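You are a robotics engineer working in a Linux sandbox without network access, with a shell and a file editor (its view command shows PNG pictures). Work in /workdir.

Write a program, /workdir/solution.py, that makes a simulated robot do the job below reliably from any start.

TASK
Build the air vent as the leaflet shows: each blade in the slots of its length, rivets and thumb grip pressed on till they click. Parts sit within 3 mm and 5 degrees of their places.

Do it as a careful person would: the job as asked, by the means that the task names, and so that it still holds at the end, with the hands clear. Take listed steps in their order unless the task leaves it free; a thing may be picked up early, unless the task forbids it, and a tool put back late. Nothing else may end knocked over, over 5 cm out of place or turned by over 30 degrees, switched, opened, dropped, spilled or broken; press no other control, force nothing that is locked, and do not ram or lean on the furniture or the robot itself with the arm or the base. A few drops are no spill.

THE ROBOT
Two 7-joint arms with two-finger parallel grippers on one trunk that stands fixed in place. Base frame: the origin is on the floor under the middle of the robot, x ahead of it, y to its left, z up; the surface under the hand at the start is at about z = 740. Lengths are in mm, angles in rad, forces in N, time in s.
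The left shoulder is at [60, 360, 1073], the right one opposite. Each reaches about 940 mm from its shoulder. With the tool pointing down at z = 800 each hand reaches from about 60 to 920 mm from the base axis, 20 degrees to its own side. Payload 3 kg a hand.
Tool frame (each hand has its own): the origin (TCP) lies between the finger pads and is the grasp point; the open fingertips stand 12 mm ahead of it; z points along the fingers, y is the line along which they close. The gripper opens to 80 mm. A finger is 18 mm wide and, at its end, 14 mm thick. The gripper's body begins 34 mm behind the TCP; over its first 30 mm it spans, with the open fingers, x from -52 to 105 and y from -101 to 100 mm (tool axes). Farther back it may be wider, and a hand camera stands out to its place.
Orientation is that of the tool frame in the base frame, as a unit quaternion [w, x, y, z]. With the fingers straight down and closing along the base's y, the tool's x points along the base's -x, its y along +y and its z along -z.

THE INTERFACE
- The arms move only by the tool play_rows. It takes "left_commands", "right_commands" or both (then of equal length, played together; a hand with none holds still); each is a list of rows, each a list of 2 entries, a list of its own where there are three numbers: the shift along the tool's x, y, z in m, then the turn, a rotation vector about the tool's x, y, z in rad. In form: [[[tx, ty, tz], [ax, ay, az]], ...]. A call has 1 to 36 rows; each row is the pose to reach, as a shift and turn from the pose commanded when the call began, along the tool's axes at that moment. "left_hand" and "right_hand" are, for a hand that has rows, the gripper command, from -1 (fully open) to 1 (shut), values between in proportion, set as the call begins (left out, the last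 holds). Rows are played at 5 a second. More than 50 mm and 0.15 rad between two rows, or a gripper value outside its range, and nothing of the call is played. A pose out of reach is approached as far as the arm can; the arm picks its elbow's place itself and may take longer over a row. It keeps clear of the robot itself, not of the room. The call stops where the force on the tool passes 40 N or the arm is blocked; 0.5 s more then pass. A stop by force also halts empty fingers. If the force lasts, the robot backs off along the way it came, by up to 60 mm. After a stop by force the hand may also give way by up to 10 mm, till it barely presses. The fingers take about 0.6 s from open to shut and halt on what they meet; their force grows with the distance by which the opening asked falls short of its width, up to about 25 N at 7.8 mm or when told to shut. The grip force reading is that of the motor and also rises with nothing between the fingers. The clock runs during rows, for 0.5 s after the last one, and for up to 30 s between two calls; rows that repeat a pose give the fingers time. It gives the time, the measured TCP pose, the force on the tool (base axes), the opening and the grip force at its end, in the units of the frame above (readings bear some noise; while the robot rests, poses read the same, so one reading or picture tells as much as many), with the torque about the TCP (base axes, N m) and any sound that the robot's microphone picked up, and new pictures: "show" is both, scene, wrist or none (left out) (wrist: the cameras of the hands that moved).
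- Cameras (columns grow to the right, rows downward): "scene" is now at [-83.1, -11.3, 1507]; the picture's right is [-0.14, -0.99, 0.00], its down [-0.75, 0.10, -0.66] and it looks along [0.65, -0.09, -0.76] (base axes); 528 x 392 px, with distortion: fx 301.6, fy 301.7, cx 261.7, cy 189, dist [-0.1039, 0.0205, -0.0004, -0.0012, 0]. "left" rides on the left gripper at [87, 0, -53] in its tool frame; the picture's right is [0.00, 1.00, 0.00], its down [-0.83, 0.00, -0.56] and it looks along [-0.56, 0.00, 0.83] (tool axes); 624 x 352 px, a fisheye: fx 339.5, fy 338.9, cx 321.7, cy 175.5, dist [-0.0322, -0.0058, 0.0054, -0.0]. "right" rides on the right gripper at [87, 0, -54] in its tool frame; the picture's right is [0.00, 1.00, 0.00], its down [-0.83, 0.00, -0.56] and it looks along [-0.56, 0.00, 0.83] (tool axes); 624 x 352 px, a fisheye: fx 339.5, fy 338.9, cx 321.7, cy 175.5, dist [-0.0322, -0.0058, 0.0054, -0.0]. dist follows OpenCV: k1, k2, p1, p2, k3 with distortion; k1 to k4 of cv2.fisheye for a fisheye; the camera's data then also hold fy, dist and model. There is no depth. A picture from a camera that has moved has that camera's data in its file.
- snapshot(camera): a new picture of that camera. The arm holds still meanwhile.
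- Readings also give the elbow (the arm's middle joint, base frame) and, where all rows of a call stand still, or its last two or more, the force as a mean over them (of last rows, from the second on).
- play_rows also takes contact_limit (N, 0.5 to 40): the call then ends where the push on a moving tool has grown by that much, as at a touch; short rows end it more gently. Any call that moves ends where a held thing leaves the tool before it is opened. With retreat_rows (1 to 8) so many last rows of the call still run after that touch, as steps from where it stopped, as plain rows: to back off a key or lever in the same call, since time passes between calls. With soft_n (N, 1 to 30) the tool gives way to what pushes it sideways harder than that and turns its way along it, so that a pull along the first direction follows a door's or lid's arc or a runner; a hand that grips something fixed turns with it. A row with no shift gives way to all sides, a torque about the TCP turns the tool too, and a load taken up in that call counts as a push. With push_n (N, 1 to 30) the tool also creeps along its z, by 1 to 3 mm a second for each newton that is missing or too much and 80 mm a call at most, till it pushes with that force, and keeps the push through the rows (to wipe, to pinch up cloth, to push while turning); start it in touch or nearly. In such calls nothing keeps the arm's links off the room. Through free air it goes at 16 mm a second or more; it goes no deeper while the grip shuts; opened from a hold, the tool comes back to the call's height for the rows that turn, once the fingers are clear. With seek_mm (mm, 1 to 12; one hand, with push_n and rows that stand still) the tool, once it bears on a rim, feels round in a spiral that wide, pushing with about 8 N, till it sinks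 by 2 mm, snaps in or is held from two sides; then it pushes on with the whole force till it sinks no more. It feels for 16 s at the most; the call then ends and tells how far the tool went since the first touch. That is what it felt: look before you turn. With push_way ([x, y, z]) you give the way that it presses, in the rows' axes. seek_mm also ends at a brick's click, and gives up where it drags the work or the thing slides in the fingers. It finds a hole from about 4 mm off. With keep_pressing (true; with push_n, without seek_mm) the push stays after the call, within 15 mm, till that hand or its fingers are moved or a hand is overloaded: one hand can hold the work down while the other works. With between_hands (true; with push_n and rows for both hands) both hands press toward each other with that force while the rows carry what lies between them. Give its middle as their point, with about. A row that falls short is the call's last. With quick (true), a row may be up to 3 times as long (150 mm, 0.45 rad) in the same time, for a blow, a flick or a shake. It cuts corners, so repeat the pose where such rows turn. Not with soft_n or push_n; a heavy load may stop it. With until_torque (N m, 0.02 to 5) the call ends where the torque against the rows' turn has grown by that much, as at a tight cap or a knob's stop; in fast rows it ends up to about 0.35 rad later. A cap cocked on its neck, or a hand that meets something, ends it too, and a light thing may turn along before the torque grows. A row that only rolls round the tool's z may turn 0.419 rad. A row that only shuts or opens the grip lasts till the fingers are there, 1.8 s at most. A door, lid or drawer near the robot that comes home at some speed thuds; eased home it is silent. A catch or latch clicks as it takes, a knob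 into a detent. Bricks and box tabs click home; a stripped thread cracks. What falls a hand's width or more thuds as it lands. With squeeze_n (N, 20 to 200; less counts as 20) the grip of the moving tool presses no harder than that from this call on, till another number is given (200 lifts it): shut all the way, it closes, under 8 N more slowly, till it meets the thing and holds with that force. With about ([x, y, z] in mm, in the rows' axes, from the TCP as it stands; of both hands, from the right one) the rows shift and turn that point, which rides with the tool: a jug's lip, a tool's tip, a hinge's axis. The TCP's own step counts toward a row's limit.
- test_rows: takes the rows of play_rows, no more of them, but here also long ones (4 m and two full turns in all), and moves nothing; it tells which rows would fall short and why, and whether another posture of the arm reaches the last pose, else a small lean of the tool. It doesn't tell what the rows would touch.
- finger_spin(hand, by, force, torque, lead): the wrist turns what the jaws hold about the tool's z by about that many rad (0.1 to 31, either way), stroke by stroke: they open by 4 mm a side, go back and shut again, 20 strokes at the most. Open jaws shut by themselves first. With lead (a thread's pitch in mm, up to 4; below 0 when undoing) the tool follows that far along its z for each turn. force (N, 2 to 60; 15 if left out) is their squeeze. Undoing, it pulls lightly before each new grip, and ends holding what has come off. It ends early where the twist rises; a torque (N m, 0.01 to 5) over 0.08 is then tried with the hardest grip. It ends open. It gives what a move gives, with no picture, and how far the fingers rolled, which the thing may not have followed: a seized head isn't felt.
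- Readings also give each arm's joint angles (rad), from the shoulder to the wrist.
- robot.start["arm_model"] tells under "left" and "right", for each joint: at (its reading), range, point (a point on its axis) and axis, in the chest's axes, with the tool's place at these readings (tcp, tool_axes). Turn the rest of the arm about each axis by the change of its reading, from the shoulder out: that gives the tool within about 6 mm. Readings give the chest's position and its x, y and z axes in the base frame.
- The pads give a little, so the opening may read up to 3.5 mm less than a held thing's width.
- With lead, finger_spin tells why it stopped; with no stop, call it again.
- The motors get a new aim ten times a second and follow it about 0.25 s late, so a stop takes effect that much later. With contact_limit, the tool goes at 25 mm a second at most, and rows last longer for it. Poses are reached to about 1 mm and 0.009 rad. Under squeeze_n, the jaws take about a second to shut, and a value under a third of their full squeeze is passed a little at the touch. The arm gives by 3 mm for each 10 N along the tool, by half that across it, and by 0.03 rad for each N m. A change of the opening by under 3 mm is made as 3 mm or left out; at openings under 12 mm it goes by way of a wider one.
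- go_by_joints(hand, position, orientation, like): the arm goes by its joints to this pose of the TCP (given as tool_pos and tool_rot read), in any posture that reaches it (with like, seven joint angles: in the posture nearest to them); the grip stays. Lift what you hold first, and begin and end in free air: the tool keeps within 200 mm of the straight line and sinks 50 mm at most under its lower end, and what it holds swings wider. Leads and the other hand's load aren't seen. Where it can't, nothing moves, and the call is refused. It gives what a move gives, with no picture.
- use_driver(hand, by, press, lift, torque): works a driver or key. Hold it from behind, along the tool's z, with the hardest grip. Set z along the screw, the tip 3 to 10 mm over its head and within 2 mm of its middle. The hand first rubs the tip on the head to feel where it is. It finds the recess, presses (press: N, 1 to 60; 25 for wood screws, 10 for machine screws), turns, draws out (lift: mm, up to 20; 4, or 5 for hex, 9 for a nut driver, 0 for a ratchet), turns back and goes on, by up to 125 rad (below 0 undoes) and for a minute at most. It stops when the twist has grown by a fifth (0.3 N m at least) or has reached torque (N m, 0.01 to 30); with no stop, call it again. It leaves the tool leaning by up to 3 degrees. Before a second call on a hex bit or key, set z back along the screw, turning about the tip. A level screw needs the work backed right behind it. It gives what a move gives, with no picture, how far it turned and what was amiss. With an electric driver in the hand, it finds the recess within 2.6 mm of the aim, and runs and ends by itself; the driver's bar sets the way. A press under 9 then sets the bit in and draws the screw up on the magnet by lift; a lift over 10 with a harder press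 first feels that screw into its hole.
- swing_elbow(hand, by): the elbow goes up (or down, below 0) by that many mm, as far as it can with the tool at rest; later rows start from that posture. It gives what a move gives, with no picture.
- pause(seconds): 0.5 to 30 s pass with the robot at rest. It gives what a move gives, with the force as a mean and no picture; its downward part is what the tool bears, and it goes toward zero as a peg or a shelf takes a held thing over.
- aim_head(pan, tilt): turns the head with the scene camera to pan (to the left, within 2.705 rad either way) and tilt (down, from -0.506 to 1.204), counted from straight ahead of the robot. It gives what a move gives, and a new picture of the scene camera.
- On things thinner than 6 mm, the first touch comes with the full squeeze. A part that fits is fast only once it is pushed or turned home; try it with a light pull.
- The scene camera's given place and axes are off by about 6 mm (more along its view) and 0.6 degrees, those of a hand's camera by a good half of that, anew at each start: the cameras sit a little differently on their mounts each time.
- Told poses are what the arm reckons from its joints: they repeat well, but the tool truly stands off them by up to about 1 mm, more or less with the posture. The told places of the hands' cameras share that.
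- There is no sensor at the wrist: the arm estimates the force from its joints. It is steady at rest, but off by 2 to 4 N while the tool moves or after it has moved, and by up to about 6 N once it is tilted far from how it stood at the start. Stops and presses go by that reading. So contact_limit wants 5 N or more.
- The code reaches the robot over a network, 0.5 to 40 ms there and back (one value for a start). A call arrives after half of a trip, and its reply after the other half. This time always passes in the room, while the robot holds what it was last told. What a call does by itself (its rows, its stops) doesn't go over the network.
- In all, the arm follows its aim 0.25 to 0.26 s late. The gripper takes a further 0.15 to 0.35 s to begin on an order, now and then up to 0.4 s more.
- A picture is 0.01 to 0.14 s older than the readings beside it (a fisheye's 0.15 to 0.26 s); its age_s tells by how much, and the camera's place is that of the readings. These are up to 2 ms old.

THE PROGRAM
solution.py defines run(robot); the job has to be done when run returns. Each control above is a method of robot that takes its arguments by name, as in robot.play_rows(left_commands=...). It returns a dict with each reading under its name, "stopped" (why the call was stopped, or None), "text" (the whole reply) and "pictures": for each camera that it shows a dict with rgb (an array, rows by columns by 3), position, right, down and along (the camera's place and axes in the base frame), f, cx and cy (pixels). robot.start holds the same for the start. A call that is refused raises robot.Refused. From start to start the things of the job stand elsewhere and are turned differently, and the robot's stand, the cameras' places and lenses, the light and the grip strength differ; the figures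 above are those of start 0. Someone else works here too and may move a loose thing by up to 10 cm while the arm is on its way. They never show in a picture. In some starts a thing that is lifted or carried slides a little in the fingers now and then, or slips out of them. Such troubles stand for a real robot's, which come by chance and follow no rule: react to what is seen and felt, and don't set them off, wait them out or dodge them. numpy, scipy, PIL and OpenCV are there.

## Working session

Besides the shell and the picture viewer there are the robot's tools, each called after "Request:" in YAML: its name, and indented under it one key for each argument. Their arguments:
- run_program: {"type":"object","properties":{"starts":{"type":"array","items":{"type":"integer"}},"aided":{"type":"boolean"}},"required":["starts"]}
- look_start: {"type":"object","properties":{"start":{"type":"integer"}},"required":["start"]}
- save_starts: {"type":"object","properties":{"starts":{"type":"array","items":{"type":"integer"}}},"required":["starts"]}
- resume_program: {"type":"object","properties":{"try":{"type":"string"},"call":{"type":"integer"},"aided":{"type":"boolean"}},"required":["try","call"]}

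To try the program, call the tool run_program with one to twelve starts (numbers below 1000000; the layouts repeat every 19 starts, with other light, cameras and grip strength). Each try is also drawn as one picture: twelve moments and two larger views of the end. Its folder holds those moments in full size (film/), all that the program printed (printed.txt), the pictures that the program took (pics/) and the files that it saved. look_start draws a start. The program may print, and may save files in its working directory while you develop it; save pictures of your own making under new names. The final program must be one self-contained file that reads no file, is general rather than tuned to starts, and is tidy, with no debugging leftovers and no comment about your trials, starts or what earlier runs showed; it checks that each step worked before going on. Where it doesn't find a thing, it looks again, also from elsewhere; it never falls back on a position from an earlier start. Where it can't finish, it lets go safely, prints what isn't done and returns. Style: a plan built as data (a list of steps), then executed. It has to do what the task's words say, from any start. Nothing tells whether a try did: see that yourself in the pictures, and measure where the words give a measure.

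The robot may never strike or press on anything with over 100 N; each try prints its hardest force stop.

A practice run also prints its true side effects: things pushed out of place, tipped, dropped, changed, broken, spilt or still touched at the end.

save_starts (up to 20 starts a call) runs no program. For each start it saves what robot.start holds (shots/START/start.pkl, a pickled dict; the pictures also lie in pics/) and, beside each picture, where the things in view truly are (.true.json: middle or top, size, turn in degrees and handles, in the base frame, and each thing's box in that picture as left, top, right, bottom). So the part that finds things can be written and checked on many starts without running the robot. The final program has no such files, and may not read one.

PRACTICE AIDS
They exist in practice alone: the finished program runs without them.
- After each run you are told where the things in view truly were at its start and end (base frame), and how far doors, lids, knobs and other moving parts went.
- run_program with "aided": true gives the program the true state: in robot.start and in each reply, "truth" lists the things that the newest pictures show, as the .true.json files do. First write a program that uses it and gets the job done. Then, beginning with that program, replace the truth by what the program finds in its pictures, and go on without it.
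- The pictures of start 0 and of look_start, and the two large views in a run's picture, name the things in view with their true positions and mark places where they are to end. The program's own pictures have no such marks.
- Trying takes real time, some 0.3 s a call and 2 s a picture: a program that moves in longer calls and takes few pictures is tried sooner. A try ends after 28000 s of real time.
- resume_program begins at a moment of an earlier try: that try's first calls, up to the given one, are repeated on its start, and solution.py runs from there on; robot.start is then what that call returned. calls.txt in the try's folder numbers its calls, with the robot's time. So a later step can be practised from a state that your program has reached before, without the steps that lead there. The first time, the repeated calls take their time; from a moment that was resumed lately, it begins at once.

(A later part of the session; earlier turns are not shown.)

```bash
cd /workdir && cat dev/src/35_kinds* dev/src/40_sight*
```

```text
# ---------------------------------------------------------------- the things

@dataclass(eq=False)
class Grasp:
    """A tool pose in a thing's frame, the thing's width there, and how much wider the fingers open for it."""
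    tool: np.ndarray
    width: float
    spare: float
    cost: float = 0.0


@dataclass(eq=False)
class Kind:
    """A sort of thing: x runs along it and z points up once it is built in.

    rests are the ways that it can lie on the table, the usual one first; twins turn it into itself.
    """
    name: str
    colour: str
    blocks: Blocks
    outline: Outline
    rests: list
    grasps: list = field(default_factory=list)
    twins: list = field(default_factory=lambda: [np.eye(4), HALF_TURN])

    @property
    def size(self):
        return float(np.abs(self.blocks.corners()).max())


@dataclass(eq=False)
class Thing:
    """local is its pose on its base: another thing, a hand, or None for the table. sure: it was seen from close by."""
    kind: Kind
    local: np.ndarray
    base: object = None
    sure: bool = False

    @property
    def pose(self):
        return self.local if self.base is None else self.base.pose @ self.local

    @property
    def blocks(self):
        return self.kind.blocks.at(self.pose)

    def put(self, place, base):
        self.local, self.base = place if base is None else inverse(base.pose) @ place, base


TAPER = 0.2
SLOT_ROWS = (60, 40, 20, 0, -20, -40, -60)
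RACK_ROWS = (-78, -52, -26, 0, 26, 52, 78)
ON_SIDE, UPSIDE_DOWN, HALF_TURN = turn(X, np.pi / 2), turn(X, np.pi), turn(Z, np.pi)
TILTS = (0, -0.2, 0.2, -0.42, 0.42)


def resting(height, tip=np.eye(4)):
    return shift(z=TABLE + height) @ tip


def oblong(x, y):
    return np.array([(x, -y), (x, y), (-x, y), (-x, -y)], float)


def mirrored(half):
    """A closed profile from its right half, listed from the bottom up."""
    return np.array([*half, *((-x, y) for x, y in reversed(half))], float)


def column(radius, low, high):
    across, wide = radius * np.cos(np.pi / 8), radius * np.sin(np.pi / 8)
    slab = Blocks.of(((-across, -wide, low), (across, wide, high)))
    return Blocks.join([slab.at(turn(Z, k * np.pi / 4)) for k in range(4)])


def pinches(faces, width, bite, spare, offsets=(0,), tilts=TILTS, cost=0.0):
    """Grasps that reach bite deep past a face (a pose with z out of it and y across it); the first offset is best."""
    return [Grasp(face @ tool_pose((offset, 0, 4 + 8.4 * np.cos(tilt) + 5.5 * abs(np.sin(tilt)) - bite), 0, tilt),
                  width, spare, cost + abs(offset - offsets[0]) / 50 + 2 * abs(tilt))
            for face in faces for offset in offsets for tilt in tilts]


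def both_ways(face):
    return [face, face @ HALF_TURN]


def blade_length(row):
    return round(161 + 2 * TAPER * row)


def on_side_bar(side, y, z=0.0):
    """A pose on the middle line of one of the frame's two slotted bars, with x along the bar."""
    return flat(side * (81 + TAPER * y), y, z, np.arctan2(1, side * TAPER))


def frame_kind():
    def trapezium(x, y):
        return mirrored([(x - TAPER * y, -y), (x + TAPER * y, y)])

    slots = [(x + TAPER * row, row + y) for row in SLOT_ROWS[::-1]
             for x, y in ((71.54, -2.3), (81.1, -2.3), (81.1, 2.3), (72.46, 2.3))]
    opening = mirrored([(72 - 76 * TAPER, -76), *slots, (72 + 76 * TAPER, 76)])[::-1]
    outline = Outline.join([Outline.rim(opening, 0, bright=True, trim=1.5, step=2.5),
                            Outline.rim(trapezium(90.2, 83.1), 0, bright=True, trim=3, step=3),
                            Outline.rim(trapezium(96.3, 89.4), -12.2, bright=True, trim=3, step=3),
                            *(Outline.hole(*on_side_bar(s, y)[:2, 3], 0, 2.87) for s in (-1, 1) for y in (-74, 74))])
    bar = Blocks.of(((-83, -8.8, -14), (83, 8.8, 0)), ((-88, -15, -14), (88, 15, -12.3)))
    ends = Blocks.of(((-105, 76, -14), (105, 83, 0)), ((-73, -83, -14), (73, -76, 0)))
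    pins = [Blocks.of(((-2, -2, 0), (2, 2, 6))).at(on_side_bar(s, y)) for s in (-1, 1) for y in (-30, 30)]
    blocks = Blocks.join([bar.at(on_side_bar(-1, 0)), bar.at(on_side_bar(1, 0)), ends, *pins])
    grasps = [*pinches([*both_ways(shift(y=79.5)), *both_ways(shift(y=-79.5))], 7, 8, 8, tilts=(0,)),
              *pinches([*both_ways(on_side_bar(-1, 10)), *both_ways(on_side_bar(1, 10))], 17.8, 8, 8, tilts=(0,))]
    return Kind('frame', 'pale', blocks, outline, [resting(14)], grasps, [np.eye(4)])


def blade_kind(row):
    silver = row == 0
    end = blade_length(row) / 2
    body = end - 10.7
    nub = [(17.5, 10), (17.5, 13), (13.5, 13), (13.5, 10)] if silver else []
    profile = mirrored([(body, -10), (body, -5.5), (end, -5.5), (end, 1.5), (body, 1.5), (body, 10), *nub])
    boxes = [((-body, -2, -10), (body, 2, 10)), ((-end, -2, -5.5), (end, 2, 1.5))]
    boxes += [((s * 13.5, -2, 10), (s * 17.5, 2, 13)) for s in (-1, 1) if silver]
    grasps = [*pinches([shift(z=10)], 4, 7.3, 8, (min(68 - end, 0), 20, 35 - end, end - 35)),
              *pinches(both_ways(ON_SIDE @ shift(z=2)), 20, 3.2, 10, (-42, 42), (0, -0.2), cost=1)]
    outline = Outline.prism(profile, -2, 2, step=1.5).at(ON_SIDE).bevelled(0.6)
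    return Kind(f'{"silver" if silver else "black"} {blade_length(row)} mm blade', 'pale' if silver else 'black',
                Blocks.of(*boxes), outline, [resting(2, ON_SIDE)], grasps)


def rail_kind():
    holes = [Outline.hole(x, 0, up * 4.5, 3.0, up) for x in (-75.5, -30.6, 30.6, 75.5) for up in (-1, 1)]
    grasps = [*pinches([shift(z=4.5)], 16, 4.3, 10, (0, -25, 25, -50, 50)),
              *pinches([ON_SIDE @ shift(z=8)], 9, 8, 10, (-45, 45), (0, -0.2), cost=1)]
    return Kind('keeper rail', 'pale', Blocks.of(((-83, -8, -4.5), (83, 8, 4.5))),
                Outline.join([Outline.prism(oblong(83, 8), -4.5, 4.5), *holes]), [resting(4.5), resting(8, ON_SIDE)],
                grasps, [np.eye(4), HALF_TURN, UPSIDE_DOWN, UPSIDE_DOWN @ HALF_TURN])


def rivet_kind():
    profile = [(0, -19), (1.3, -19), (2.7, -16.6), (2.7, -5), (6.5, -5), (6.5, 3.4), (5.1, 5), (0, 5)]
    grasps = [*pinches([shift(z=5)], 13, 7.8, 8),
              *pinches(both_ways(shift(z=-15.3) @ turn(Y, np.pi / 2) @ shift(z=2.7)), 5.4, 7.5, 12, tilts=(0,)),
              *pinches([shift(z=-15.3) @ turn(Y, np.pi / 2) @ shift(z=2.7) @ HALF_TURN], 5.4, 7.5, 12, (-2,), (-0.3, 0.3)),
              *pinches(both_ways(turn(Y, np.pi / 2) @ shift(z=6.5)), 13, 11.3, 10, cost=0.5),
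              *pinches([UPSIDE_DOWN @ shift(z=19)], 5.4, 11, 10, tilts=(0,))]
    return Kind('rivet', 'pale', Blocks.join([column(6.5, -5, 5), column(2.7, -18, -5)]), Outline.lathe(profile),
                [resting(6.5, ON_SIDE), resting(5, UPSIDE_DOWN)], grasps, [turn(Z, k * np.pi / 12) for k in range(24)])


def grip_kind():
    profile = mirrored([(2.2, -1), (2.2, -7), (3.2, -8), (6.5, -8), (6.5, 6.8)])
    sides = Outline.prism(profile, -13, 13, step=1).at(turn(Z, np.pi / 2) @ ON_SIDE)
    outline = Outline.join([sides.only(sides.points[:, 2] < 6.7), Outline.bevel(13, 6.5, 8, 1.2)])
    blocks = Blocks.of(((-13, -6.5, -1), (13, 6.5, 6.8)), ((-11.8, -5.3, 6.8), (11.8, 5.3, 8)),
                       *(((-13, s * 2.4, -8), (13, s * 6.5, -1)) for s in (-1, 1)))
    across = turn(Z, np.pi / 2)
    grasps = [*pinches([shift(z=8)], 13, 7.3, 8),
              *pinches(both_ways(ON_SIDE @ shift(z=6.5) @ across), 26, 10, 12),
              *pinches([UPSIDE_DOWN @ shift(z=8) @ across], 26, 10, 12, tilts=(0,)),
              *pinches(both_ways(turn(Y, np.pi / 2) @ shift(z=13)), 13, 10, 10, tilts=(0,), cost=1)]
    rests = [resting(6.5, ON_SIDE), resting(8), resting(8, UPSIDE_DOWN), resting(13, turn(Y, np.pi / 2))]
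    return Kind('thumb grip', 'red', blocks, outline, rests, grasps)


def rack_kind():
    combs = [((s * 39, -88, 8), (s * 51, 88, 16)) for s in (-1, 1)]
    return Kind('blade rack', 'wood', Blocks.of(((-60, -93, 0), (60, 93, 8)), *combs),
                Outline.prism(oblong(60, 93), 0, 8), [resting(0)])


def stand_kind():
    return Kind('rivet stand', 'wood', Blocks.of(((-72, -20, 0), (72, 20, 20))), Outline.prism(oblong(72, 20), 0, 20),
                [resting(0)])


def leaflet_kind():
    lean = turn(Y, -np.pi / 3)
    sheet = Outline.rim(oblong(149.7, 208.2) + (149.7, 0), 0, bright=True, step=5, trim=5).at(lean)
    blocks = Blocks.join([Blocks.of(((0, -210, -8), (302, 210, 0))).at(lean),
                          Blocks.of(((0, -212, -9), (185, 212, -2)))])
    return Kind('leaflet', 'pale', blocks, sheet, [resting(8.8)])


FRAME, RAIL, RIVET, GRIP = frame_kind(), rail_kind(), rivet_kind(), grip_kind()
RACK, STAND, LEAFLET = rack_kind(), stand_kind(), leaflet_kind()
BLADES = {row: blade_kind(row) for row in SLOT_ROWS}


# ---------------------------------------------------------------- seeing

FREE, FIRM = 1e3, 1e-4
TABLE_COLOUR = np.array([26, 42, 34], np.float32)
COLOURS = ('table', 'pale', 'wood', 'red', 'black')


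def ramp(value, low, high):
    return np.clip((value - low) / (high - low), 0, 1)


class Guess:
    """A pose and how far it may be off: along and about the axes that it is given in."""

    def __init__(self, value, spread=(FIRM,) * 6):
        self.pose = self.prior = value
        self.spread = np.array(spread, float)

    def move(self, step):
        self.pose = pose(self.pose[:3, 3] + step[:3], Rotation.from_rotvec(step[3:]).as_matrix() @ self.pose[:3, :3])

    def offset(self):
        return np.r_[self.pose[:3, 3] - self.prior[:3, 3],
                     Rotation.from_matrix(self.pose[:3, :3] @ self.prior[:3, :3].T).as_rotvec()]


def placed(chain):
    return functools.reduce(np.matmul, (guess.pose for guess in chain), np.eye(4))


class View:
    """A picture of a hand's camera, with the tool pose that it was taken from and the blocks that ride in it."""

    def __init__(self, picture, tool, mount, screens):
        self.rgb = np.asarray(picture['rgb'])
        self.smooth = cv2.GaussianBlur(self.rgb.astype(np.float32), (0, 0), 0.65)
        self.focal = np.array([picture['f'], picture['fy']])
        self.middle = np.array([picture['cx'], picture['cy']])
        self.bend = np.r_[1, picture['dist']][::-1]
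        self.tool = Guess(tool, (0.4, 0.4, 0.4, 0.0015, 0.0015, 0.0015))
        self.chain = (self.tool, mount)
        self.screens = screens

    @property
    def camera(self):
        return placed(self.chain)

    def pixels(self, points):
        local = carry(inverse(self.camera), points)
        radius = np.hypot(local[..., 0], local[..., 1]) + 1e-9
        angle = np.minimum(np.arctan2(radius, local[..., 2]), 1.3)
        return local[..., :2] * (angle * np.polyval(self.bend, angle ** 2) / radius)[..., None] * self.focal + self.middle

    def holds(self, pixels, border=4):
        return np.all((pixels > border) & (pixels < np.array(self.rgb.shape[1::-1]) - 1 - border), axis=-1)

    def sample(self, image, pixels):
        grid = pixels.astype(np.float32).reshape(len(pixels), -1, 2)
        values = cv2.remap(image, grid, None, cv2.INTER_LINEAR, borderMode=cv2.BORDER_REPLICATE)
        return values.reshape(*pixels.shape[:-1], -1)

    def across(self, points, along, outward):
        """The pixels of edge points, and the edges' outward normals in the picture."""
        pixels = self.pixels(points)
        normals = unit(self.pixels(points + 0.1 * along) - pixels)[..., ::-1] * (-1, 1)
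        side = ((self.pixels(points + 0.1 * outward) - pixels) * normals).sum(axis=-1, keepdims=True)
        return pixels, np.where(side < 0, -normals, normals)

    def slopes(self):
        """The picture's gradients along columns and rows, as shares of its brightness."""
        soft = cv2.GaussianBlur(self.smooth, (0, 0), 0.9)
        level = soft.mean(axis=2, keepdims=True) + 20
        return [np.ascontiguousarray(np.gradient(soft, axis=axis) / level) for axis in (1, 0)]

    def colours(self):
        """How much each pixel looks like each of the COLOURS, judged against the green of the table."""
        r, g, b = self.smooth.transpose(2, 0, 1)
        green = (g > 1.25 * r) & (g > b) & (g < 110) & (g > 12)
        even = self.smooth * (TABLE_COLOUR / np.median(self.smooth[green], axis=0) if green.any() else 1)
        near = [cv2.resize(cv2.GaussianBlur(image.astype(np.float32)[::4, ::4], (0, 0), 7), green.shape[::-1])
                for image in (even[..., 1] * green / TABLE_COLOUR[1], green)]
        r, g, b = even.transpose(2, 0, 1) * (near[1] + 0.02) / (near[0] + 0.02) + 1
        warmth, greenness = (r - b) / (r + b), (g - r) / (g + r)
        return np.stack([ramp(greenness, 0.03, 0.09) * ramp(g, 110, 85) * ramp(g, 16, 24) * ramp(g - b, -8, -2),
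                         ramp(np.minimum(r, b), 46, 70) * ramp(np.abs(warmth), 0.24, 0.16),
                         ramp(warmth, 0.14, 0.28) * ramp(r / g, 1.8, 1.55) * ramp(r, 22, 36),
                         ramp(r / g, 1.5, 1.8) * ramp(r, 22, 40),
                         np.maximum(ramp(g, 32, 22), ramp(greenness, 0.13, 0.06) * ramp(g, 80, 60)) * ramp(warmth, 0.3, 0.2)],
                        axis=-1).astype(np.float32)


class Sighting:
    """An outline in a view; chain places it, blocks are its own body and screens the other things in the way."""

    def __init__(self, view, outline, chain, blocks=None, screens=()):
        self.view, self.outline, self.chain, self.blocks, self.screens = view, outline, chain, blocks, list(screens)
        self.shown = self.found = self.marks = self.normals = self.strong = None

    def showing(self, own=True):
        """The part of the outline that the camera should see."""
        here, eye = placed(self.chain), self.view.camera[:3, 3]
        outline = self.outline.only(self.view.holds(self.view.pixels(carry(here, self.outline.points))))
        if own:
            outline = outline.only(outline.turned_to(carry(inverse(here), eye)))
        for screens in self.screens + ([self.blocks.grown(-0.45).at(here)] if own and self.blocks else []):
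            outline = outline.only(~screens.hide(eye, carry(here, outline.points)))
        return outline

    def measure(self, reach):
        """Finds each point's edge in the picture, within reach pixels."""
        self.shown = self.showing()
        if not len(self.shown.points):
            self.found = self.strong = np.zeros(0, bool)
            self.marks = self.normals = np.zeros((0, 2))
            return
        outline = self.shown.at(placed(self.chain))
        pixels, self.normals = self.view.across(outline.points, outline.along, outline.outward())
        spots = np.arange(-reach - 1, reach + 1.01, 0.25)
        grid = pixels[:, None] + spots[:, None] * self.normals[:, None]
        sideways = self.normals[:, None, ::-1] * (-1, 1)
        colours = np.mean([self.view.sample(self.view.smooth, grid + k * sideways) for k in (-1.2, 0, 1.2)], axis=0)
        fall, spots = colours[:, :-4] - colours[:, 4:], spots[2:-2]
        steep = np.where(outline.bright[:, None], fall.mean(axis=2), np.sqrt((fall ** 2).mean(axis=2)))
        share = steep / (colours[:, 2:-2].mean(axis=2) + 20)
        peaks = (steep[:, 1:-1] >= steep[:, :-2]) & (steep[:, 1:-1] > steep[:, 2:]) & (share[:, 1:-1] > 0.045)
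        worth = peaks * np.tanh(share[:, 1:-1] / 0.15) * np.exp(-0.5 * (spots[1:-1] / reach) ** 2)
        best, rows = worth.argmax(axis=1) + 1, np.arange(len(pixels))
        before, top, after = (steep[rows, best + k] for k in (-1, 0, 1))
        spot = spots[best] + 0.25 * np.clip(0.5 * (before - after) / (before - 2 * top + after - 1e-9), -1, 1)
        self.found, self.marks = worth.max(axis=1) > 0, pixels + spot[:, None] * self.normals
        self.strong = ramp(share[rows, best], 0.03, 0.09)

    def misses(self):
        points = carry(placed(self.chain), self.shown.points[self.found])
        return ((self.view.pixels(points) - self.marks[self.found]) * self.normals[self.found]).sum(axis=1)

    def borne_out(self):
        """How many of the points lie on clear edges of the picture."""
        distance = np.linalg.norm(carry(placed(self.chain), self.shown.points[self.found]) - self.view.camera[:3, 3], axis=1)
        return (self.strong[self.found] * (np.abs(self.misses()) < 0.8 + 70 / distance)).sum()

    def slopes(self, free):
        """How the misses change with each of the free guesses."""
        points = carry(placed(self.chain), self.shown.points[self.found])
        pixels = self.view.pixels(points)
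        pull = np.stack([((self.view.pixels(points + 0.01 * axis) - pixels) * self.normals[self.found]).sum(axis=1)
                         for axis in (X, Y, Z)], axis=1) / 0.01
        slopes = np.zeros((len(points), len(free), 6))
        for sign, chain in ((1, self.chain), (-1, self.view.chain)):
            for k, guess in enumerate(chain):
                if guess in free:
                    axes, middle = placed(chain[:k])[:3, :3], placed(chain[:k + 1])[:3, 3]
                    slopes[:, free.index(guess)] += sign * np.hstack([pull @ axes, np.cross(points - middle, pull) @ axes])
        return slopes.reshape(len(points), 6 * len(free))

    def agreement(self, poses):
        """How well the picture's edges bear out each of these poses of the chain's last guess."""
        poses = placed(self.chain[:-1]) @ poses
        rolls = np.ptp(poses[:, :3, :3], axis=0).max() > 0.5
        outline = self.showing(own=not rolls)
        outline = outline.only(np.random.default_rng(0).permutation(len(outline.points))[:700 if rolls else 220])
        if len(outline.points) < 8:
            return np.zeros(len(poses))
        scores = []
        for batch in np.array_split(poses, len(poses) // 500 + 1):
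            axes, middles = batch[:, :3, :3], batch[:, None, :3, 3]
            pixels, normals = self.view.across(outline.points @ axes.swapaxes(1, 2) + middles,
                                               outline.along @ axes.swapaxes(1, 2), outline.outward() @ axes.swapaxes(1, 2))
            rise = sum(self.view.sample(slope, pixels) * normals[..., k, None] for k, slope in enumerate(self.view.slopes))
            share = np.where(outline.bright, -rise.mean(axis=2), np.sqrt((rise ** 2).mean(axis=2)))
            shows = outline.turned_to(((self.view.camera[:3, 3] - middles) @ axes)[:, 0]) if rolls else np.ones(share.shape)
            scores.append((np.tanh(share / 0.15) * shows * self.view.holds(pixels)).sum(axis=1) / (shows.sum(axis=1) + 5))
        return np.concatenate(scores)


def support(sightings):
    """The share of the outlines that lies on edges of the pictures."""
    return sum(s.borne_out() for s in sightings) / max(sum(len(s.found) for s in sightings), 12)


def merit(sightings):
    """Points of the outlines that lie on edges of the pictures, less those that do not."""
    return sum(2 * s.borne_out() - len(s.found) for s in sightings)


def fit(sightings, free, reaches=(3.5, 2.5, 1.5, 1.5)):
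    """Moves the free guesses till the outlines lie on the pictures' edges."""
    trust = np.concatenate([guess.spread for guess in free]) ** -2.0
    for reach in reaches:
        for sighting in sightings:
            sighting.measure(reach)
        for _ in range(3):
            misses = np.concatenate([sighting.misses() for sighting in sightings])
            slopes = np.vstack([sighting.slopes(free) for sighting in sightings])
            weighted = slopes.T / (1 + (misses / (0.35 * reach)) ** 2)
            offsets = np.concatenate([guess.offset() for guess in free])
            steps = np.linalg.solve(weighted @ slopes + np.diag(trust), -weighted @ misses - trust * offsets)
            for guess, step in zip(free, steps.reshape(-1, 6)):
                guess.move(step)


def spots(reach, step):
    return np.arange(-np.floor(reach / step), np.floor(reach / step) + 1) * step


def scan(sightings, guess, *ranges):
    """Moves the guess to the best of a grid of steps, with one range of values for each of its six ways."""
    steps = np.stack(np.meshgrid(*ranges, indexing='ij'), axis=-1).reshape(-1, 6).astype(float)
    poses = np.tile(guess.pose, (len(steps), 1, 1))
    poses[:, :3, 3] += steps[:, :3]
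    poses[:, :3, :3] = Rotation.from_rotvec(steps[:, 3:]).as_matrix() @ guess.pose[:3, :3]
    scores = np.mean([sighting.agreement(poses) for sighting in sightings], axis=0)
    scores -= 0.004 * ((steps / guess.spread) ** 2).sum(axis=1)
    guess.pose = poses[scores.argmax()]
    return scores.max()


class Plan:
    """The table from above between two corners, pieced together from views; rows run along x."""

    def __init__(self, views, low, high, cell=2.5, screens=None):
        self.low, self.cell = np.array(low[:2], float), cell
        lines = [np.arange(a, b, cell) for a, b in zip(self.low, high)]
        self.points = np.stack(np.meshgrid(*lines, [TABLE + 7], indexing='ij'), axis=-1)[:, :, 0]
        best = np.zeros(self.points.shape[:2])
        self.colours = np.zeros((*best.shape, len(COLOURS)), np.float32)
        coarse = self.points[::2, ::2]
        for view in views:
            eye, pixels = view.camera[:3, 3], view.pixels(self.points)
            blocks = Blocks.join([view.screens.grown(3), screens] if screens else [view.screens.grown(3)])
            hidden = np.float32(blocks.hide(eye, coarse.reshape(-1, 3))).reshape(coarse.shape[:2])
            merit = view.holds(pixels) * (cv2.resize(hidden, best.shape[::-1]) == 0) / np.linalg.norm(self.points - eye, axis=-1)
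            self.colours[merit > best] = view.sample(view.colours, pixels)[merit > best]
            best = np.maximum(best, merit)
        self.open = best > 0

    def footprint(self, blocks, low, shape):
        image = np.zeros(shape, np.uint8)
        for corners in blocks.corners():
            cells = np.round((corners[:, 1::-1] - low[::-1]) / self.cell * 16).astype(np.int32)
            cv2.fillConvexPoly(image, cv2.convexHull(cells), 1, shift=4)
        return image > 0

    def cover(self, blocks):
        self.open &= ~self.footprint(blocks, self.low, self.open.shape)

    def layer(self, colour):
        return self.colours[..., COLOURS.index(colour)] * self.open

    def match(self, colour, inside, around, yaws):
        """The best place for a shape of that colour with none of it around: its score (up to 1) and pose."""
        layer = self.layer(colour)
        if colour == 'wood':
            layer = cv2.morphologyEx(layer, cv2.MORPH_CLOSE, np.ones((round(18 / self.cell) | 1,) * 2))
        layer = np.where(self.open, layer, 0.1).astype(np.float32)
        half = int(np.linalg.norm(Blocks.join([inside, around]).corners()[..., :2], axis=-1).max() / self.cell) + 1
        best = (-1.0, np.eye(4))
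        for yaw in yaws:
            core, near, ring = (self.footprint(blocks.at(turn(Z, yaw)), np.full(2, -half * self.cell), (2 * half + 1,) * 2)
                                for blocks in (inside, inside.grown(3), around))
            ring &= ~near
            scores = cv2.filter2D(layer, -1, np.float32(core / core.sum() - 1.5 * ring / ring.sum()),
                                  borderType=cv2.BORDER_CONSTANT)
            cell = np.unravel_index(scores.argmax(), scores.shape)
            best = max(best, (scores[cell], flat(*self.points[cell][:2], 0, yaw)), key=lambda entry: entry[0])
        return best

    def find(self, kind, rest):
        """The best place for such a thing that lies so."""
        blocks = kind.blocks.at(rest)
        yaws = np.linspace(0, 2 * np.pi, int(max(24, kind.size)), endpoint=False)
        score, place = self.match(kind.colour, blocks, blocks.grown(9), yaws if kind in (FRAME, RIVET) else yaws[yaws < np.pi])
        return score, place @ rest

    def table_ends(self):
        """The low and high corner of what shows as table."""
        table = self.layer('table') > 0.5
        xs, ys = self.points[table.sum(axis=1) * self.cell > 90, 0, 0], self.points[0, table.sum(axis=0) * self.cell > 90, 1]
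        return np.array([xs[0], ys[0]]), np.array([xs[-1], ys[-1]])

    def clutter(self, area=9000, height=45):
        """Blocks round the large patches that are neither table nor covered."""
        patches = cv2.morphologyEx(np.uint8(self.open & (self.layer('table') < 0.5)), cv2.MORPH_OPEN, np.ones((3, 3)))
        count, labels, stats, _ = cv2.connectedComponentsWithStats(patches)
        found = [self.points[labels == k] for k in range(1, count) if stats[k, cv2.CC_STAT_AREA] * self.cell ** 2 > area]
        return [Blocks.of(((*p.min(axis=0)[:2], TABLE), (*p.max(axis=0)[:2], TABLE + height), 4)) for p in found]
```

```bash
cd /workdir && cat dev/src/50_hand* dev/src/60_bench*
```

```text
# ---------------------------------------------------------------- the hands

STILL = [[0.0, 0.0, 0.0], [0.0, 0.0, 0.0]]
WIDE_OPEN = 80.0


class Hand:
    """One arm with its gripper and camera. aim is the pose last asked for; load and grasp tell what it holds."""

    def __init__(self, robot, side):
        start = robot.start
        self.robot, self.side = robot, side
        self.arm = Arm(start['arm_model'][side], pose(start['chest position'], np.array(start['chest axes']).T))
        self.load = self.grasp = None
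        self.clicked = False
        self.note(start)
        self.aim = self.pose
        self.told_mount = inverse(self.pose) @ self.told_camera(start['pictures'][side])
        self.mount = Guess(self.told_mount, (3, 3, 3, 0.005, 0.005, 0.005))

    @staticmethod
    def told_camera(picture):
        return pose(picture['position'], squared_up(np.array([picture[way] for way in ('right', 'down', 'along')]).T))

    def note(self, reply):
        w, x, y, z = reply[f'{self.side}_tool_rot']
        self.pose = pose(reply[f'{self.side}_tool_pos'], Rotation.from_quat([x, y, z, w]).as_matrix())
        self.joints = np.array(reply[f'{self.side}_joint angles'])
        self.opening = reply[f'{self.side}_width']
        self.force = np.array(reply[f'{self.side}_ft_force'])
        self.stopped = reply['stopped']
        self.clicked |= 'click' in reply['text'].lower()

    def grips(self, width):
        """Whether the shut fingers stand as they do on a thing of that width."""
        return max(1.0, width - 4) < self.opening < width + 1.5

    def blocks(self):
        """The hand with what it holds, in the tool's frame."""
        blocks = hand_blocks(self.opening)
        return Blocks.join([blocks, self.load.kind.blocks.at(self.load.local)]) if self.load else blocks

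    def links(self):
        links = self.arm.links(self.joints[None])
        return Blocks(links.poses[0], links.halves, links.radii)

    def body(self):
        """The whole arm as it stands."""
        return Blocks.join([self.blocks().at(self.pose), self.links()])

    def play(self, poses, **options):
        """Goes through the poses; tells whether it got to the end."""
        for first in range(0, len(poses), 36):
            batch = poses[first:first + 36]
            steps = [step_between(self.aim, goal) for goal in batch]
            rows = [[(step[:3] / 1000).tolist(), step[3:].tolist()] for step in steps]
            self.note(self.robot.play_rows(**{f'{self.side}_commands': rows}, **options))
            distance, angle = apart(self.pose, batch[-1])
            if self.stopped or distance > 14 or angle > 0.1:
                self.aim = self.pose
                return False
            self.aim = batch[-1]
        return True

    def move(self, goal, speed=40):
        if not self.play(between(self.aim, goal, speed / 5, 0.06)):
            raise Trouble(f'the {self.side} hand was stopped: {self.stopped or "out of reach"}')

    def feel(self, goal, speed=4.0, limit=6):
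        """Creeps toward the goal; tells whether it met something on the way."""
        return not self.play(between(self.aim, goal, speed / 5, speed / 500), contact_limit=limit)

    def creep(self, goal, speed=10.0):
        """Goes to the goal gently, where nothing should be in the way."""
        if self.feel(goal, speed):
            raise Trouble(f'the {self.side} hand met something unforeseen')

    def settle(self, goal, within=0.3):
        """Creeps to the goal and takes out what the arm misses it by."""
        self.creep(goal)
        for _ in range(3):
            miss = step_between(self.pose, goal)
            if max(np.linalg.norm(miss[:3]), 60 * np.linalg.norm(miss[3:])) < within:
                break
            self.creep(self.aim @ nudge(0.7 * miss))

    def fingers(self, opening):
        command = float(np.clip(1 - 2 * opening / WIDE_OPEN, -1, 1))
        self.note(self.robot.play_rows(**{f'{self.side}_commands': [STILL], f'{self.side}_hand': command}))
        if self.stopped:
            self.aim = self.pose

    def wait(self, seconds):
        self.note(self.robot.pause(seconds=seconds))

    def swing(self, goal, joints):
        """Goes to the goal by a straight way of the joints."""
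        x, y, z, w = Rotation.from_matrix(goal[:3, :3]).as_quat().tolist()
        try:
            self.note(self.robot.go_by_joints(hand=self.side, position=goal[:3, 3].tolist(), orientation=[w, x, y, z],
                                              like=joints.tolist()))
        except self.robot.Refused as refusal:
            raise Trouble(f'the {self.side} arm refused a move: {refusal}') from None
        self.aim = self.pose if self.stopped else goal
        if self.stopped:
            raise Trouble(f'the {self.side} hand was stopped: {self.stopped}')

    def look(self, others):
        """A view from where the hand stands, once it is at rest; others are the blocks of the other arm."""
        self.wait(0.8)
        picture = self.robot.snapshot(camera=self.side)['pictures'][self.side]
        tool = self.told_camera(picture) @ inverse(self.told_mount)
        return View(picture, tool, self.mount, Blocks.join([finger_blocks(self.opening).grown(0.7).at(tool), *others]))


# ---------------------------------------------------------------- the bench

TRAVEL_GAP = 14.0
HOVER = 45.0


def walls(back, left):
    return Blocks.of(((-200, -1500, TABLE - 60), (1500, 1500, TABLE)), ((back, -1500, TABLE), (back + 99, 1500, 1900)),
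                     ((150, left, TABLE), (1500, left + 99, 1900)))


class Bench:
    """What is known of the table and the things on it, and the arms' ways among them."""

    def __init__(self, robot):
        self.hands = [Hand(robot, side) for side in ('left', 'right')]
        self.room = walls(1500, 1500)
        self.ends = (np.array([160, -1100]), np.array([1300, 900]))
        self.clutter = []
        self.things = []

    def other(self, hand):
        return self.hands[1 - self.hands.index(hand)]

    @property
    def free_hands(self):
        return [hand for hand in self.hands if not hand.load]

    def all(self, kind):
        return [thing for thing in self.things if thing.kind is kind]

    @property
    def frame(self):
        return self.all(FRAME)[0]

    def family(self, thing):
        """The thing and what rides on it."""
        return [thing, *(child for child in self.things if child.base is thing)]

    def lying(self, leave=()):
        """The blocks of everything on the table."""
        return [*self.clutter, *(thing.blocks.grown(4 if thing.kind is LEAFLET else 0) for thing in self.things
                                 if thing not in leave and thing.base not in self.hands)]

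    def obstacles(self, leave=()):
        return Blocks.join([self.room, *self.lying(leave)])

    def gaps(self, hand, joints, tools, more=()):
        """How clear the arm is of the things, the other arm and more blocks in these postures."""
        moving = Blocks.join([hand.blocks().at(tools), hand.arm.links(joints)])
        return moving.gap(Blocks.join([self.obstacles(), self.other(hand).body().grown(3), *more]))

    def way_is_clear(self, hand, start, end):
        """Whether the straight way of the joints is clear; near its ends it may be as close to things as they are."""
        shares = np.linspace(0, 1, int(np.abs(end - start).max() / 0.03) + 3)
        joints = start + shares[:, None] * (end - start)
        tools = hand.arm.chain(joints)[0]
        places = tools[:, :3, 3]
        bulge = np.linalg.norm(places - places[0] - shares[:, None] * (places[-1] - places[0]), axis=1).max()
        if bulge > 160 or places[:, 2].min() < places[[0, -1], 2].min() - 35:
            return False
        gaps = self.gaps(hand, joints, tools)
        needed = np.minimum(gaps[0] - 1 + 40 * shares, gaps[-1] - 1 + 40 * (1 - shares))
        return bool(gaps[-1] > 2 and np.all(gaps >= np.minimum(TRAVEL_GAP, needed)))

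    def route(self, hand, goal, joints):
        """Stops (pose, joints) on a clear way to the goal."""
        if self.way_is_clear(hand, hand.joints, joints):
            return [(goal, joints)]
        if self.gaps(hand, joints[None], goal[None])[0] < 2:
            return None
        inward = [np.r_[unit(hand.arm.shoulder[:2] - end[:2, 3]), 0] for end in (hand.pose, goal)]
        stops = np.array([*(lifted(pose(way * back) @ end, up) for end, way in zip((hand.pose, goal), inward)
                            for up, back in ((35, 0), (20, 90), (100, 60), (200, 130))),
                          *(tool_pose((x, y * hand.arm.shoulder[1], z), 0)
                            for x, y, z in ((450, 0.5, 880), (480, 0.7, 1020), (520, 0.2, 980))), self.parking(hand)])
        postures, room = hand.arm.solve(stops)
        nodes = [(hand.pose, hand.joints), *zip(stops[room > 0], postures[room > 0]), (goal, joints)]
        queue, reached = [(0.0, (0,))], set()
        while queue:
            length, path = heapq.heappop(queue)
            last = path[-1]
            if last in reached or len(path) > 1 and not self.way_is_clear(hand, nodes[path[-2]][1], nodes[last][1]):
                continue
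            if last == len(nodes) - 1:
                return [nodes[k] for k in path[1:]]
            reached.add(last)
            for k, (_, posture) in enumerate(nodes):
                heapq.heappush(queue, (length + 0.2 + np.linalg.norm((posture - nodes[last][1])[:6]), (*path, k)))
        return None

    def travel(self, hand, goal, joints=None, patient=True):
        """Takes the hand to the goal; if patient, the other arm first gets out of the way where it has to."""
        if joints is None:
            (joints,), (room,) = hand.arm.solve([goal])
            if room < 0:
                raise Trouble(f'a pose is out of reach of the {hand.side} arm')
        stops = self.route(hand, goal, joints)
        if stops is None and patient and not self.other(hand).load:
            self.park(self.other(hand), patient=False)
            stops = self.route(hand, goal, joints)
        if stops is None:
            raise Trouble(f'the {hand.side} arm has no clear way')
        for stop in stops:
            hand.swing(*stop)

    @staticmethod
    def parking(hand):
        return tool_pose((430, hand.arm.shoulder[1], 1220), 0)

    def parked(self, hand):
        return apart(hand.pose, self.parking(hand))[0] < 10

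    def park(self, hand, patient=True):
        if not hand.load and not self.parked(hand):
            self.travel(hand, self.parking(hand), patient=patient)

    def approach(self, hand, tool, joints):
        """Takes the hand over the tool pose, with the other arm clear of the way down."""
        above = lifted(tool, HOVER)
        arm = Blocks.join([hand.blocks().at(above), hand.arm.links(joints[None])])
        if min(arm.at(shift(z=-down)).gap(self.other(hand).body()).min() for down in (0, HOVER)) < 25:
            self.park(self.other(hand))
        self.travel(hand, above, joints)
```

```bash
cd /workdir && cat dev/src/65_eyes*
```

```text
# ---------------------------------------------------------------- finding and measuring things

LOOSE = ((RAIL, 2), (GRIP, 1), (RIVET, 4))
IN_FINGERS = (4, 0.15, 4, 0.003, 0.1, 0.003)
ARM_ERROR = (1, 1, 1, 0.003, 0.003, 0.003)
IN_SEAT = (0.5, 0.3, 0.2, 0.01, 0.002, 0.004)
SEEN = 0.45


def levelled(place, like):
    """place, but as high and as level as the pose like."""
    spin = place[:3, :3] @ like[:3, :3].T
    return flat(*place[:2, 3], like[2, 3], heading(spin[:, 0])) @ pose(axes=like[:3, :3])


class Eyes:
    """Looks through the hands' cameras and keeps the bench's things where they are seen."""

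    def __init__(self, bench):
        self.bench = bench

    # -- taking views

    def look(self, hand):
        other = self.bench.other(hand)
        return hand.look([hand_blocks(other.opening).at(other.pose), other.links()])

    def viewpoints(self, hand, points, distance, pitch=-0.3, unlike=(), holder=None):
        """Costs, poses and postures from which the hand's camera sees the points, the best first.

        unlike lists views to differ from; holder is a hand whose load is to be seen from the side on its way down.
        """
        bench, other = self.bench, self.bench.other(hand)
        ways = np.array(list(itertools.product(np.arange(16) * np.pi / 8, (-0.55, -0.3, 0, 0.25, 0.5), (1, 1.25, 1.6))))
        tools = np.array([viewing_pose(points.mean(axis=0), distance * far, yaw, tilt) for yaw, tilt, far in ways])
        joints, room = hand.arm.solve(tools)
        cameras = tools @ CAMERA_MOUNT
        cost = (np.abs(ways[:, 1] - pitch) + 2 * (ways[:, 2] - 1) + 0.08 * np.abs(joints - hand.joints).sum(axis=1)
                + 2 * np.maximum(0.3 - room, 0))
        for view in unlike:
            cost += 1.5 * np.maximum(tools[:, :3, 1] @ view.tool.pose[:3, 1], 0)
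        swept = []
        if holder:
            cost += 3 * (1 - np.abs(cameras[:, :3, 2] @ holder.pose[:3, 1]))
            swept = [holder.body().at(shift(z=-HOVER)).grown(3)]
        screens = Blocks.join([*(thing.blocks for thing in bench.all(LEAFLET)), HAND_BODY.at(other.pose), other.links(),
                               *([HAND_BODY.at(lifted(holder.pose, -HOVER / 2))] if holder else [])])
        options = []
        for k in np.nonzero((room > 0.05) & (bench.gaps(hand, joints, tools, swept) > TRAVEL_GAP + 2))[0]:
            hidden = screens.hide(cameras[k, :3, 3], points).mean()
            if hidden < 0.5:
                options.append((cost[k] + 4 * hidden, tools[k], joints[k]))
        return sorted(options, key=lambda option: option[0])

    def post(self, hands, points, distance, **wishes):
        """Sends the best placed of the hands to where it sees the points, and gives that hand."""
        options = [(*option, hand) for hand in hands for option in self.viewpoints(hand, points, distance, **wishes)[:4]]
        for _, tool, joints, hand in sorted(options, key=lambda option: option[0]):
            if self.bench.route(hand, tool, joints):
                self.bench.travel(hand, tool, joints)
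                if hand.opening < WIDE_OPEN - 5:
                    hand.fingers(WIDE_OPEN)
                return hand
        return None

    def views_of(self, target, distance, count, hands=None, pitch=-0.3):
        """Views of a place from different sides."""
        hands = hands or self.bench.free_hands
        nearest = min(hands, key=lambda hand: np.linalg.norm(hand.arm.shoulder - target))
        if np.linalg.norm(self.bench.other(nearest).pose[:3, 3] - target) < 350:
            self.bench.park(self.bench.other(nearest))
        points, views = target + 12 * np.array([X + Z, Z - X, Y + Z, Z - Y]), []
        for _ in range(count):
            hand = (self.post([nearest], points, distance, pitch=pitch, unlike=views)
                    or self.post(hands, points, 1.5 * distance, pitch=pitch, unlike=views))
            if not hand:
                raise Trouble('there is no place to look from')
            views.append(self.look(hand))
        return views

    def watcher(self, holder):
        """Posts the other hand where it sees the holder's load from the side; gives it, if there is such a place."""
        load = holder.load
        points = carry(lifted(load.pose, -HOVER / 2), load.kind.outline.points[::len(load.kind.outline.points) // 25])
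        return self.post([self.bench.other(holder)], points, 160 + 0.6 * load.kind.size, pitch=0.25, holder=holder)

    def overview(self):
        """Views of the whole table."""
        views = []
        for hand in self.bench.free_hands:
            self.bench.park(self.bench.other(hand))
            for x, y, z, pitch in ((470, 0.8, 1080, 0.05), (450, 0.8, 1060, -0.4), (520, 0.15, 1060, -0.3)):
                try:
                    self.bench.travel(hand, tool_pose((x, y * hand.arm.shoulder[1], z), 0, pitch))
                except Trouble:
                    continue
                views.append(self.look(hand))
        return views

    # -- fitting things to views

    def sightings(self, thing, chain, views):
        bench = self.bench
        others = [*bench.lying([thing]), *(hand.load.blocks for hand in bench.hands if hand.load not in (None, thing))]
        screens = [Blocks.join(others)] if others else []
        return [Sighting(view, thing.kind.outline, chain, thing.kind.blocks, [view.screens, *screens]) for view in views]

    def refine(self, thing, views, reach):
        """Fits a lying thing to the views, within reach of where it is thought to be; gives its sightings."""
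        swing = min(1.4 * reach / thing.kind.size, 0.6)
        guess = Guess(thing.pose, (reach, reach, 0.25, 0.001, 0.001, swing))
        sightings = self.sightings(thing, (guess,), views)
        nearest = min(np.linalg.norm(view.camera[:3, 3] - guess.pose[:3, 3]) for view in views)
        step = max(reach / 8, nearest / 260)
        scan(sightings, guess, spots(reach, step), spots(reach, step), [0], [0], [0], spots(swing, step / thing.kind.size))
        fit(sightings, [guess])
        thing.put(levelled(guess.pose, guess.prior), thing.base)
        return sightings

    def spot(self, thing, views, places, reach):
        """Puts the thing at whichever of the places the views bear out best; tells whether they do."""
        before, results = thing.pose, []
        for place in places:
            thing.put(place, thing.base)
            sightings = self.refine(thing, views, reach)
            results.append((merit(sightings), support(sightings), thing.pose))
        _, share, place = max(results, key=lambda result: result[0])
        thing.put(place if share > SEEN else before, thing.base)
        return share > SEEN

    def plan(self, views, leave=(), middle=None, reach=0, cell=2.5):
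        """A plan of the table, or of a part of it, with the known things covered."""
        bench = self.bench
        low, high = bench.ends
        if middle is not None:
            low, high = np.maximum(low, middle[:2] - reach), np.minimum(high, middle[:2] + reach)
        screens = [*(thing.blocks.grown(6) for thing in bench.all(LEAFLET)),
                   *(hand.load.blocks for hand in bench.hands if hand.load)]
        plan = Plan(views, low, high, cell, Blocks.join(screens) if screens else None)
        for blocks in bench.lying(leave):
            plan.cover(blocks.grown(4))
        return plan

    def inspect(self, thing):
        """Looks closely where the thing is thought to be, for any way that it may lie; tells whether it is there."""
        kind, middle = thing.kind, thing.pose[:3, 3]
        views = self.views_of(middle, 140 + kind.size, 3 if kind is GRIP else 2, pitch=0 if kind is GRIP else -0.3)
        plan = self.plan(views, self.bench.family(thing), middle, kind.size + 45, 1.0 if kind.size < 30 else 2.5)
        finds = [plan.find(kind, rest) for rest in kind.rests]
        places = [place for score, place in finds if score > max(0.25, max(score for score, _ in finds) - 0.25)]
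        if kind not in (FRAME, RACK, RAIL, RIVET):
            places += [pose(place[:3, 3]) @ HALF_TURN @ pose(axes=place[:3, :3]) for place in places]
        before = thing.pose
        thing.sure = self.spot(thing, views, [before, *places], 3 + kind.size / 20)
        if thing.sure and apart(before, thing.pose)[0] > 5:
            thing.put(thing.pose, None)
        return thing.sure

    def locate(self, thing):
        """Finds a lying thing: where it was, else round about, else anywhere on the table."""
        before, base = thing.pose, thing.base
        if self.inspect(thing):
            return
        for reach in (130 + thing.kind.size, 2000):
            views = self.overview() if reach > 1000 else self.views_of(before[:3, 3], 330, 2)
            doubtful = [other for other in self.bench.all(thing.kind) if not other.sure]
            plan = self.plan(views, [*self.bench.family(thing), *doubtful], before[:3, 3], reach)
            for _ in range(3):
                score, place = max((plan.find(thing.kind, rest) for rest in thing.kind.rests), key=lambda find: find[0])
                if score < 0.3:
                    break
                thing.put(place, None)
                if self.inspect(thing):
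                    return
                thing.put(before, base)
                plan.cover(thing.kind.blocks.at(place).grown(8))
        raise Trouble(f'the {thing.kind.name} is nowhere to be seen')

    def fit_load(self, holder, tool, views):
        """A guess at how the holder's load lies in its fingers, with its sightings; tool is the guess at the hand."""
        load = holder.load
        sideways = any(view.chain[1] is not holder.mount for view in views)
        local = Guess(load.local, IN_FINGERS if sideways else np.multiply(IN_FINGERS, (0.15, 1, 0.1, 1, 0.05, 1)))
        sightings = self.sightings(load, (tool, local), views)
        if sideways:
            swing = min(0.6, 18 / load.kind.size)
            scan(sightings, local, spots(8, 1.1), [0], spots(9, 1.1), [0], spots(swing, 1.2 / load.kind.size), [0])
        return local, sightings

    def fit_frame(self, views):
        """A guess at the frame, with its sightings."""
        frame = self.bench.frame
        frame.sure = self.spot(frame, views, [frame.pose], 3)
        if not frame.sure:
            raise Trouble('the frame is not where it was')
        guess = Guess(frame.pose, (3, 3, 1, 0.003, 0.003, 0.03))
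        return guess, self.sightings(frame, (guess,), views)

    def gauge_load(self, holder, views):
        """The pose of the holder's load, as the other hand sees it in its views."""
        tool = Guess(holder.pose, ARM_ERROR)
        local, sightings = self.fit_load(holder, tool, views)
        fit(sightings, [local, tool])
        if support(sightings) < SEEN:
            raise Trouble(f'the {holder.load.kind.name} does not show in the fingers')
        holder.load.local = local.pose
        return tool.pose @ local.pose

    def gauge_seat(self, holder, watcher, anchor):
        """Measures the holder's load; gives the pose of the anchor, which is the frame or a part in it."""
        views = [self.look(hand) for hand in (holder, watcher) if hand]
        frame, sightings = self.fit_frame(views)
        local, held = self.fit_load(holder, views[0].tool, views)
        chain = (frame,)
        if anchor.base:
            chain += (Guess(anchor.local), Guess(np.eye(4), IN_SEAT))
            sightings += self.sightings(anchor, chain, views)
        fit(sightings + held, [*chain, local, *(view.tool for view in views[1:])])
        if support(held) < SEEN:
            raise Trouble(f'the {holder.load.kind.name} does not show in the fingers')
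        holder.load.local = local.pose
        return placed(chain)

    def misfit(self, part, seat, hands):
        """How far a part that was let go is from its seat in the frame; it is put where it is seen."""
        views = [self.look(hand) for hand in hands if hand]
        frame, sightings = self.fit_frame(views)
        offset = Guess(np.eye(4), (0.4, 0.4, 3, 0.02, 4 / max(part.kind.size, 50), 0.005))
        seen = self.sightings(part, (frame, Guess(seat), offset), views)
        scan(seen, offset, spots(0.5, 0.5), spots(0.5, 0.5), np.arange(-1, 10, 0.7), [0], spots(1.4, 0.25) * offset.spread[4], [0])
        fit(sightings + seen, [frame, offset, *(view.tool for view in views[1:])])
        if support(seen) < SEEN:
            return np.inf
        part.local = seat @ offset.pose
        corners = part.kind.blocks.corners().reshape(-1, 3)
        return np.linalg.norm(carry(offset.pose, corners) - corners, axis=1).max()

    # -- getting to know the table

    def chart_room(self, views):
        """Finds the walls and the leaflets."""
        bench = self.bench
        low, high = Plan(views, (160, -1100), (1300, 900), 5).table_ends()
        bench.room, bench.ends = walls(*(high - 8)), (low + 6, high - 10)
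        plan = Plan(views, *bench.ends, 4)
        bench.things = [thing for thing in bench.things if thing.kind is not LEAFLET]
        foot, before = Blocks.of(((4, -208, 0), (24, 208, 0))), Blocks.of(((-14, -228, 0), (6, 228, 0)))
        for _ in range(2):
            score, place = plan.match('pale', foot, before, spots(0.25, 0.02))
            if score > 0.6:
                guess = Guess(place @ LEAFLET.rests[0], (FREE, FREE, 1, FIRM, FIRM, FREE))
                sightings = [Sighting(view, LEAFLET.outline, (guess,), screens=[view.screens]) for view in views]
                scan(sightings, guess, spots(8, 1.5), spots(24, 2), [0], [0], [0], spots(0.02, 0.01))
                fit(sightings, [guess], (5, 3, 2))
                bench.things.append(Thing(LEAFLET, guess.pose))
                plan.cover(LEAFLET.blocks.at(guess.pose).grown(10))

    def chart(self, plan, wanted):
        """Adds the best finds of the plan till there are so many things of each kind."""
        for kind, count in wanted:
            while len(self.bench.all(kind)) < count:
                score, place = plan.find(kind, kind.rests[0])
                if score < 0.4:
                    break
                self.bench.things.append(Thing(kind, place))
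                plan.cover(kind.blocks.at(place).grown(40 if kind is RACK else 8))

    def calibrate(self, hand, views):
        """Finds how the camera truly sits, from the hand's open fingers and, if that is known, the frame."""
        fingers = finger_outline(hand.opening)
        offset, told = Guess(np.eye(4), (FREE,) * 6), Guess(hand.told_mount)
        hand.mount.pose = told.pose
        scan([Sighting(view, fingers.at(inverse(told.pose)), (view.tool, told, offset)) for view in views[:2]], offset,
             spots(7, 0.6), spots(7, 0.6), spots(13, 1.0), [0], [0], [0])
        hand.mount.pose = told.pose @ inverse(offset.pose)
        sightings, free = [Sighting(view, fingers, (view.tool,)) for view in views], [hand.mount]
        for frame in self.bench.all(FRAME):
            self.refine(frame, views, 9)
            guess = Guess(frame.pose, (FREE, FREE, 0.3, FIRM, FIRM, FREE))
            sightings += self.sightings(frame, (guess,), views)
            free += [guess, *(view.tool for view in views)]
        fit(sightings, free, (5, 3.5, 2.5, 1.5, 1.5))
        return support(sightings)

    def survey(self):
        """Calibrates the cameras and charts the room and the things."""
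        bench = self.bench
        bench.things, bench.clutter = [thing for thing in bench.things if thing.kind is LEAFLET], []
        views = self.overview()
        for hand in bench.hands:
            self.calibrate(hand, [view for view in views if view.chain[1] is hand.mount])
        self.chart_room(views)
        self.chart(self.plan(views, cell=4), ((FRAME, 1), (RACK, 1), (STAND, 1)))
        if not bench.all(FRAME):
            raise Trouble('the frame is nowhere to be seen')
        for hand in bench.hands[::-1]:
            bench.park(bench.other(hand))
            if self.calibrate(hand, self.views_of(bench.frame.pose[:3, 3], 240, 3, [hand])) < 0.6:
                raise Trouble(f'the {hand.side} camera\'s pictures do not fit the frame')
        bench.frame.sure = True
        self.chart_room(views)
        bench.things = [thing for thing in bench.things if thing.kind in (LEAFLET, FRAME)]
        plan = self.plan(views)
        self.chart(plan, ((RACK, 1), (STAND, 1)))
        bench.clutter = plan.clutter()
        for blocks in bench.clutter:
            plan.cover(blocks.grown(5))
        self.chart(plan, LOOSE)
        if not bench.all(RACK):
            raise Trouble('the blade rack is nowhere to be seen')

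    def sort_blades(self):
        """Tells the blades in the rack apart by where their ends show."""
        (rack,), kinds = self.bench.all(RACK), list(BLADES.values())
        self.bench.things = [thing for thing in self.bench.things if thing.kind not in kinds]
        blades = [Thing(kinds[-1], shift(0, row, 18), rack, sure=True) for row in RACK_ROWS]
        self.bench.things += blades
        views = self.views_of(rack.pose[:3, 3], 220, 4)
        rack.sure = self.spot(rack, views, [rack.pose], 7)
        if not rack.sure:
            self.locate(rack)
            raise Trouble('the blade rack was not where it had been')
        scores = np.zeros((len(blades), len(kinds)))
        for (i, blade), (k, kind) in itertools.product(enumerate(blades), enumerate(kinds)):
            ends = kind.outline.only((np.abs(kind.outline.points[:, 0]) > kind.size - 11.5))
            guess = Guess(blade.local, (3, 1, 1, FIRM, FIRM, FIRM))
            sightings = [Sighting(seen.view, ends, (Guess(rack.pose), guess), kind.blocks, seen.screens)
                         for seen in self.sightings(blade, (), views)]
            scores[i, k] = scan(sightings, guess, spots(2, 0.5), spots(0.8, 0.4), [0], [0], [0], [0])
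        for i, k in zip(*linear_sum_assignment(-scores)):
            blades[i].kind = kinds[k]
        self.scores = scores
        if sum(kinds[row.argmax()] is blade.kind for row, blade in zip(scores, blades)) < len(blades) - 1:
            raise Trouble('the blades\' lengths do not show clearly')
```

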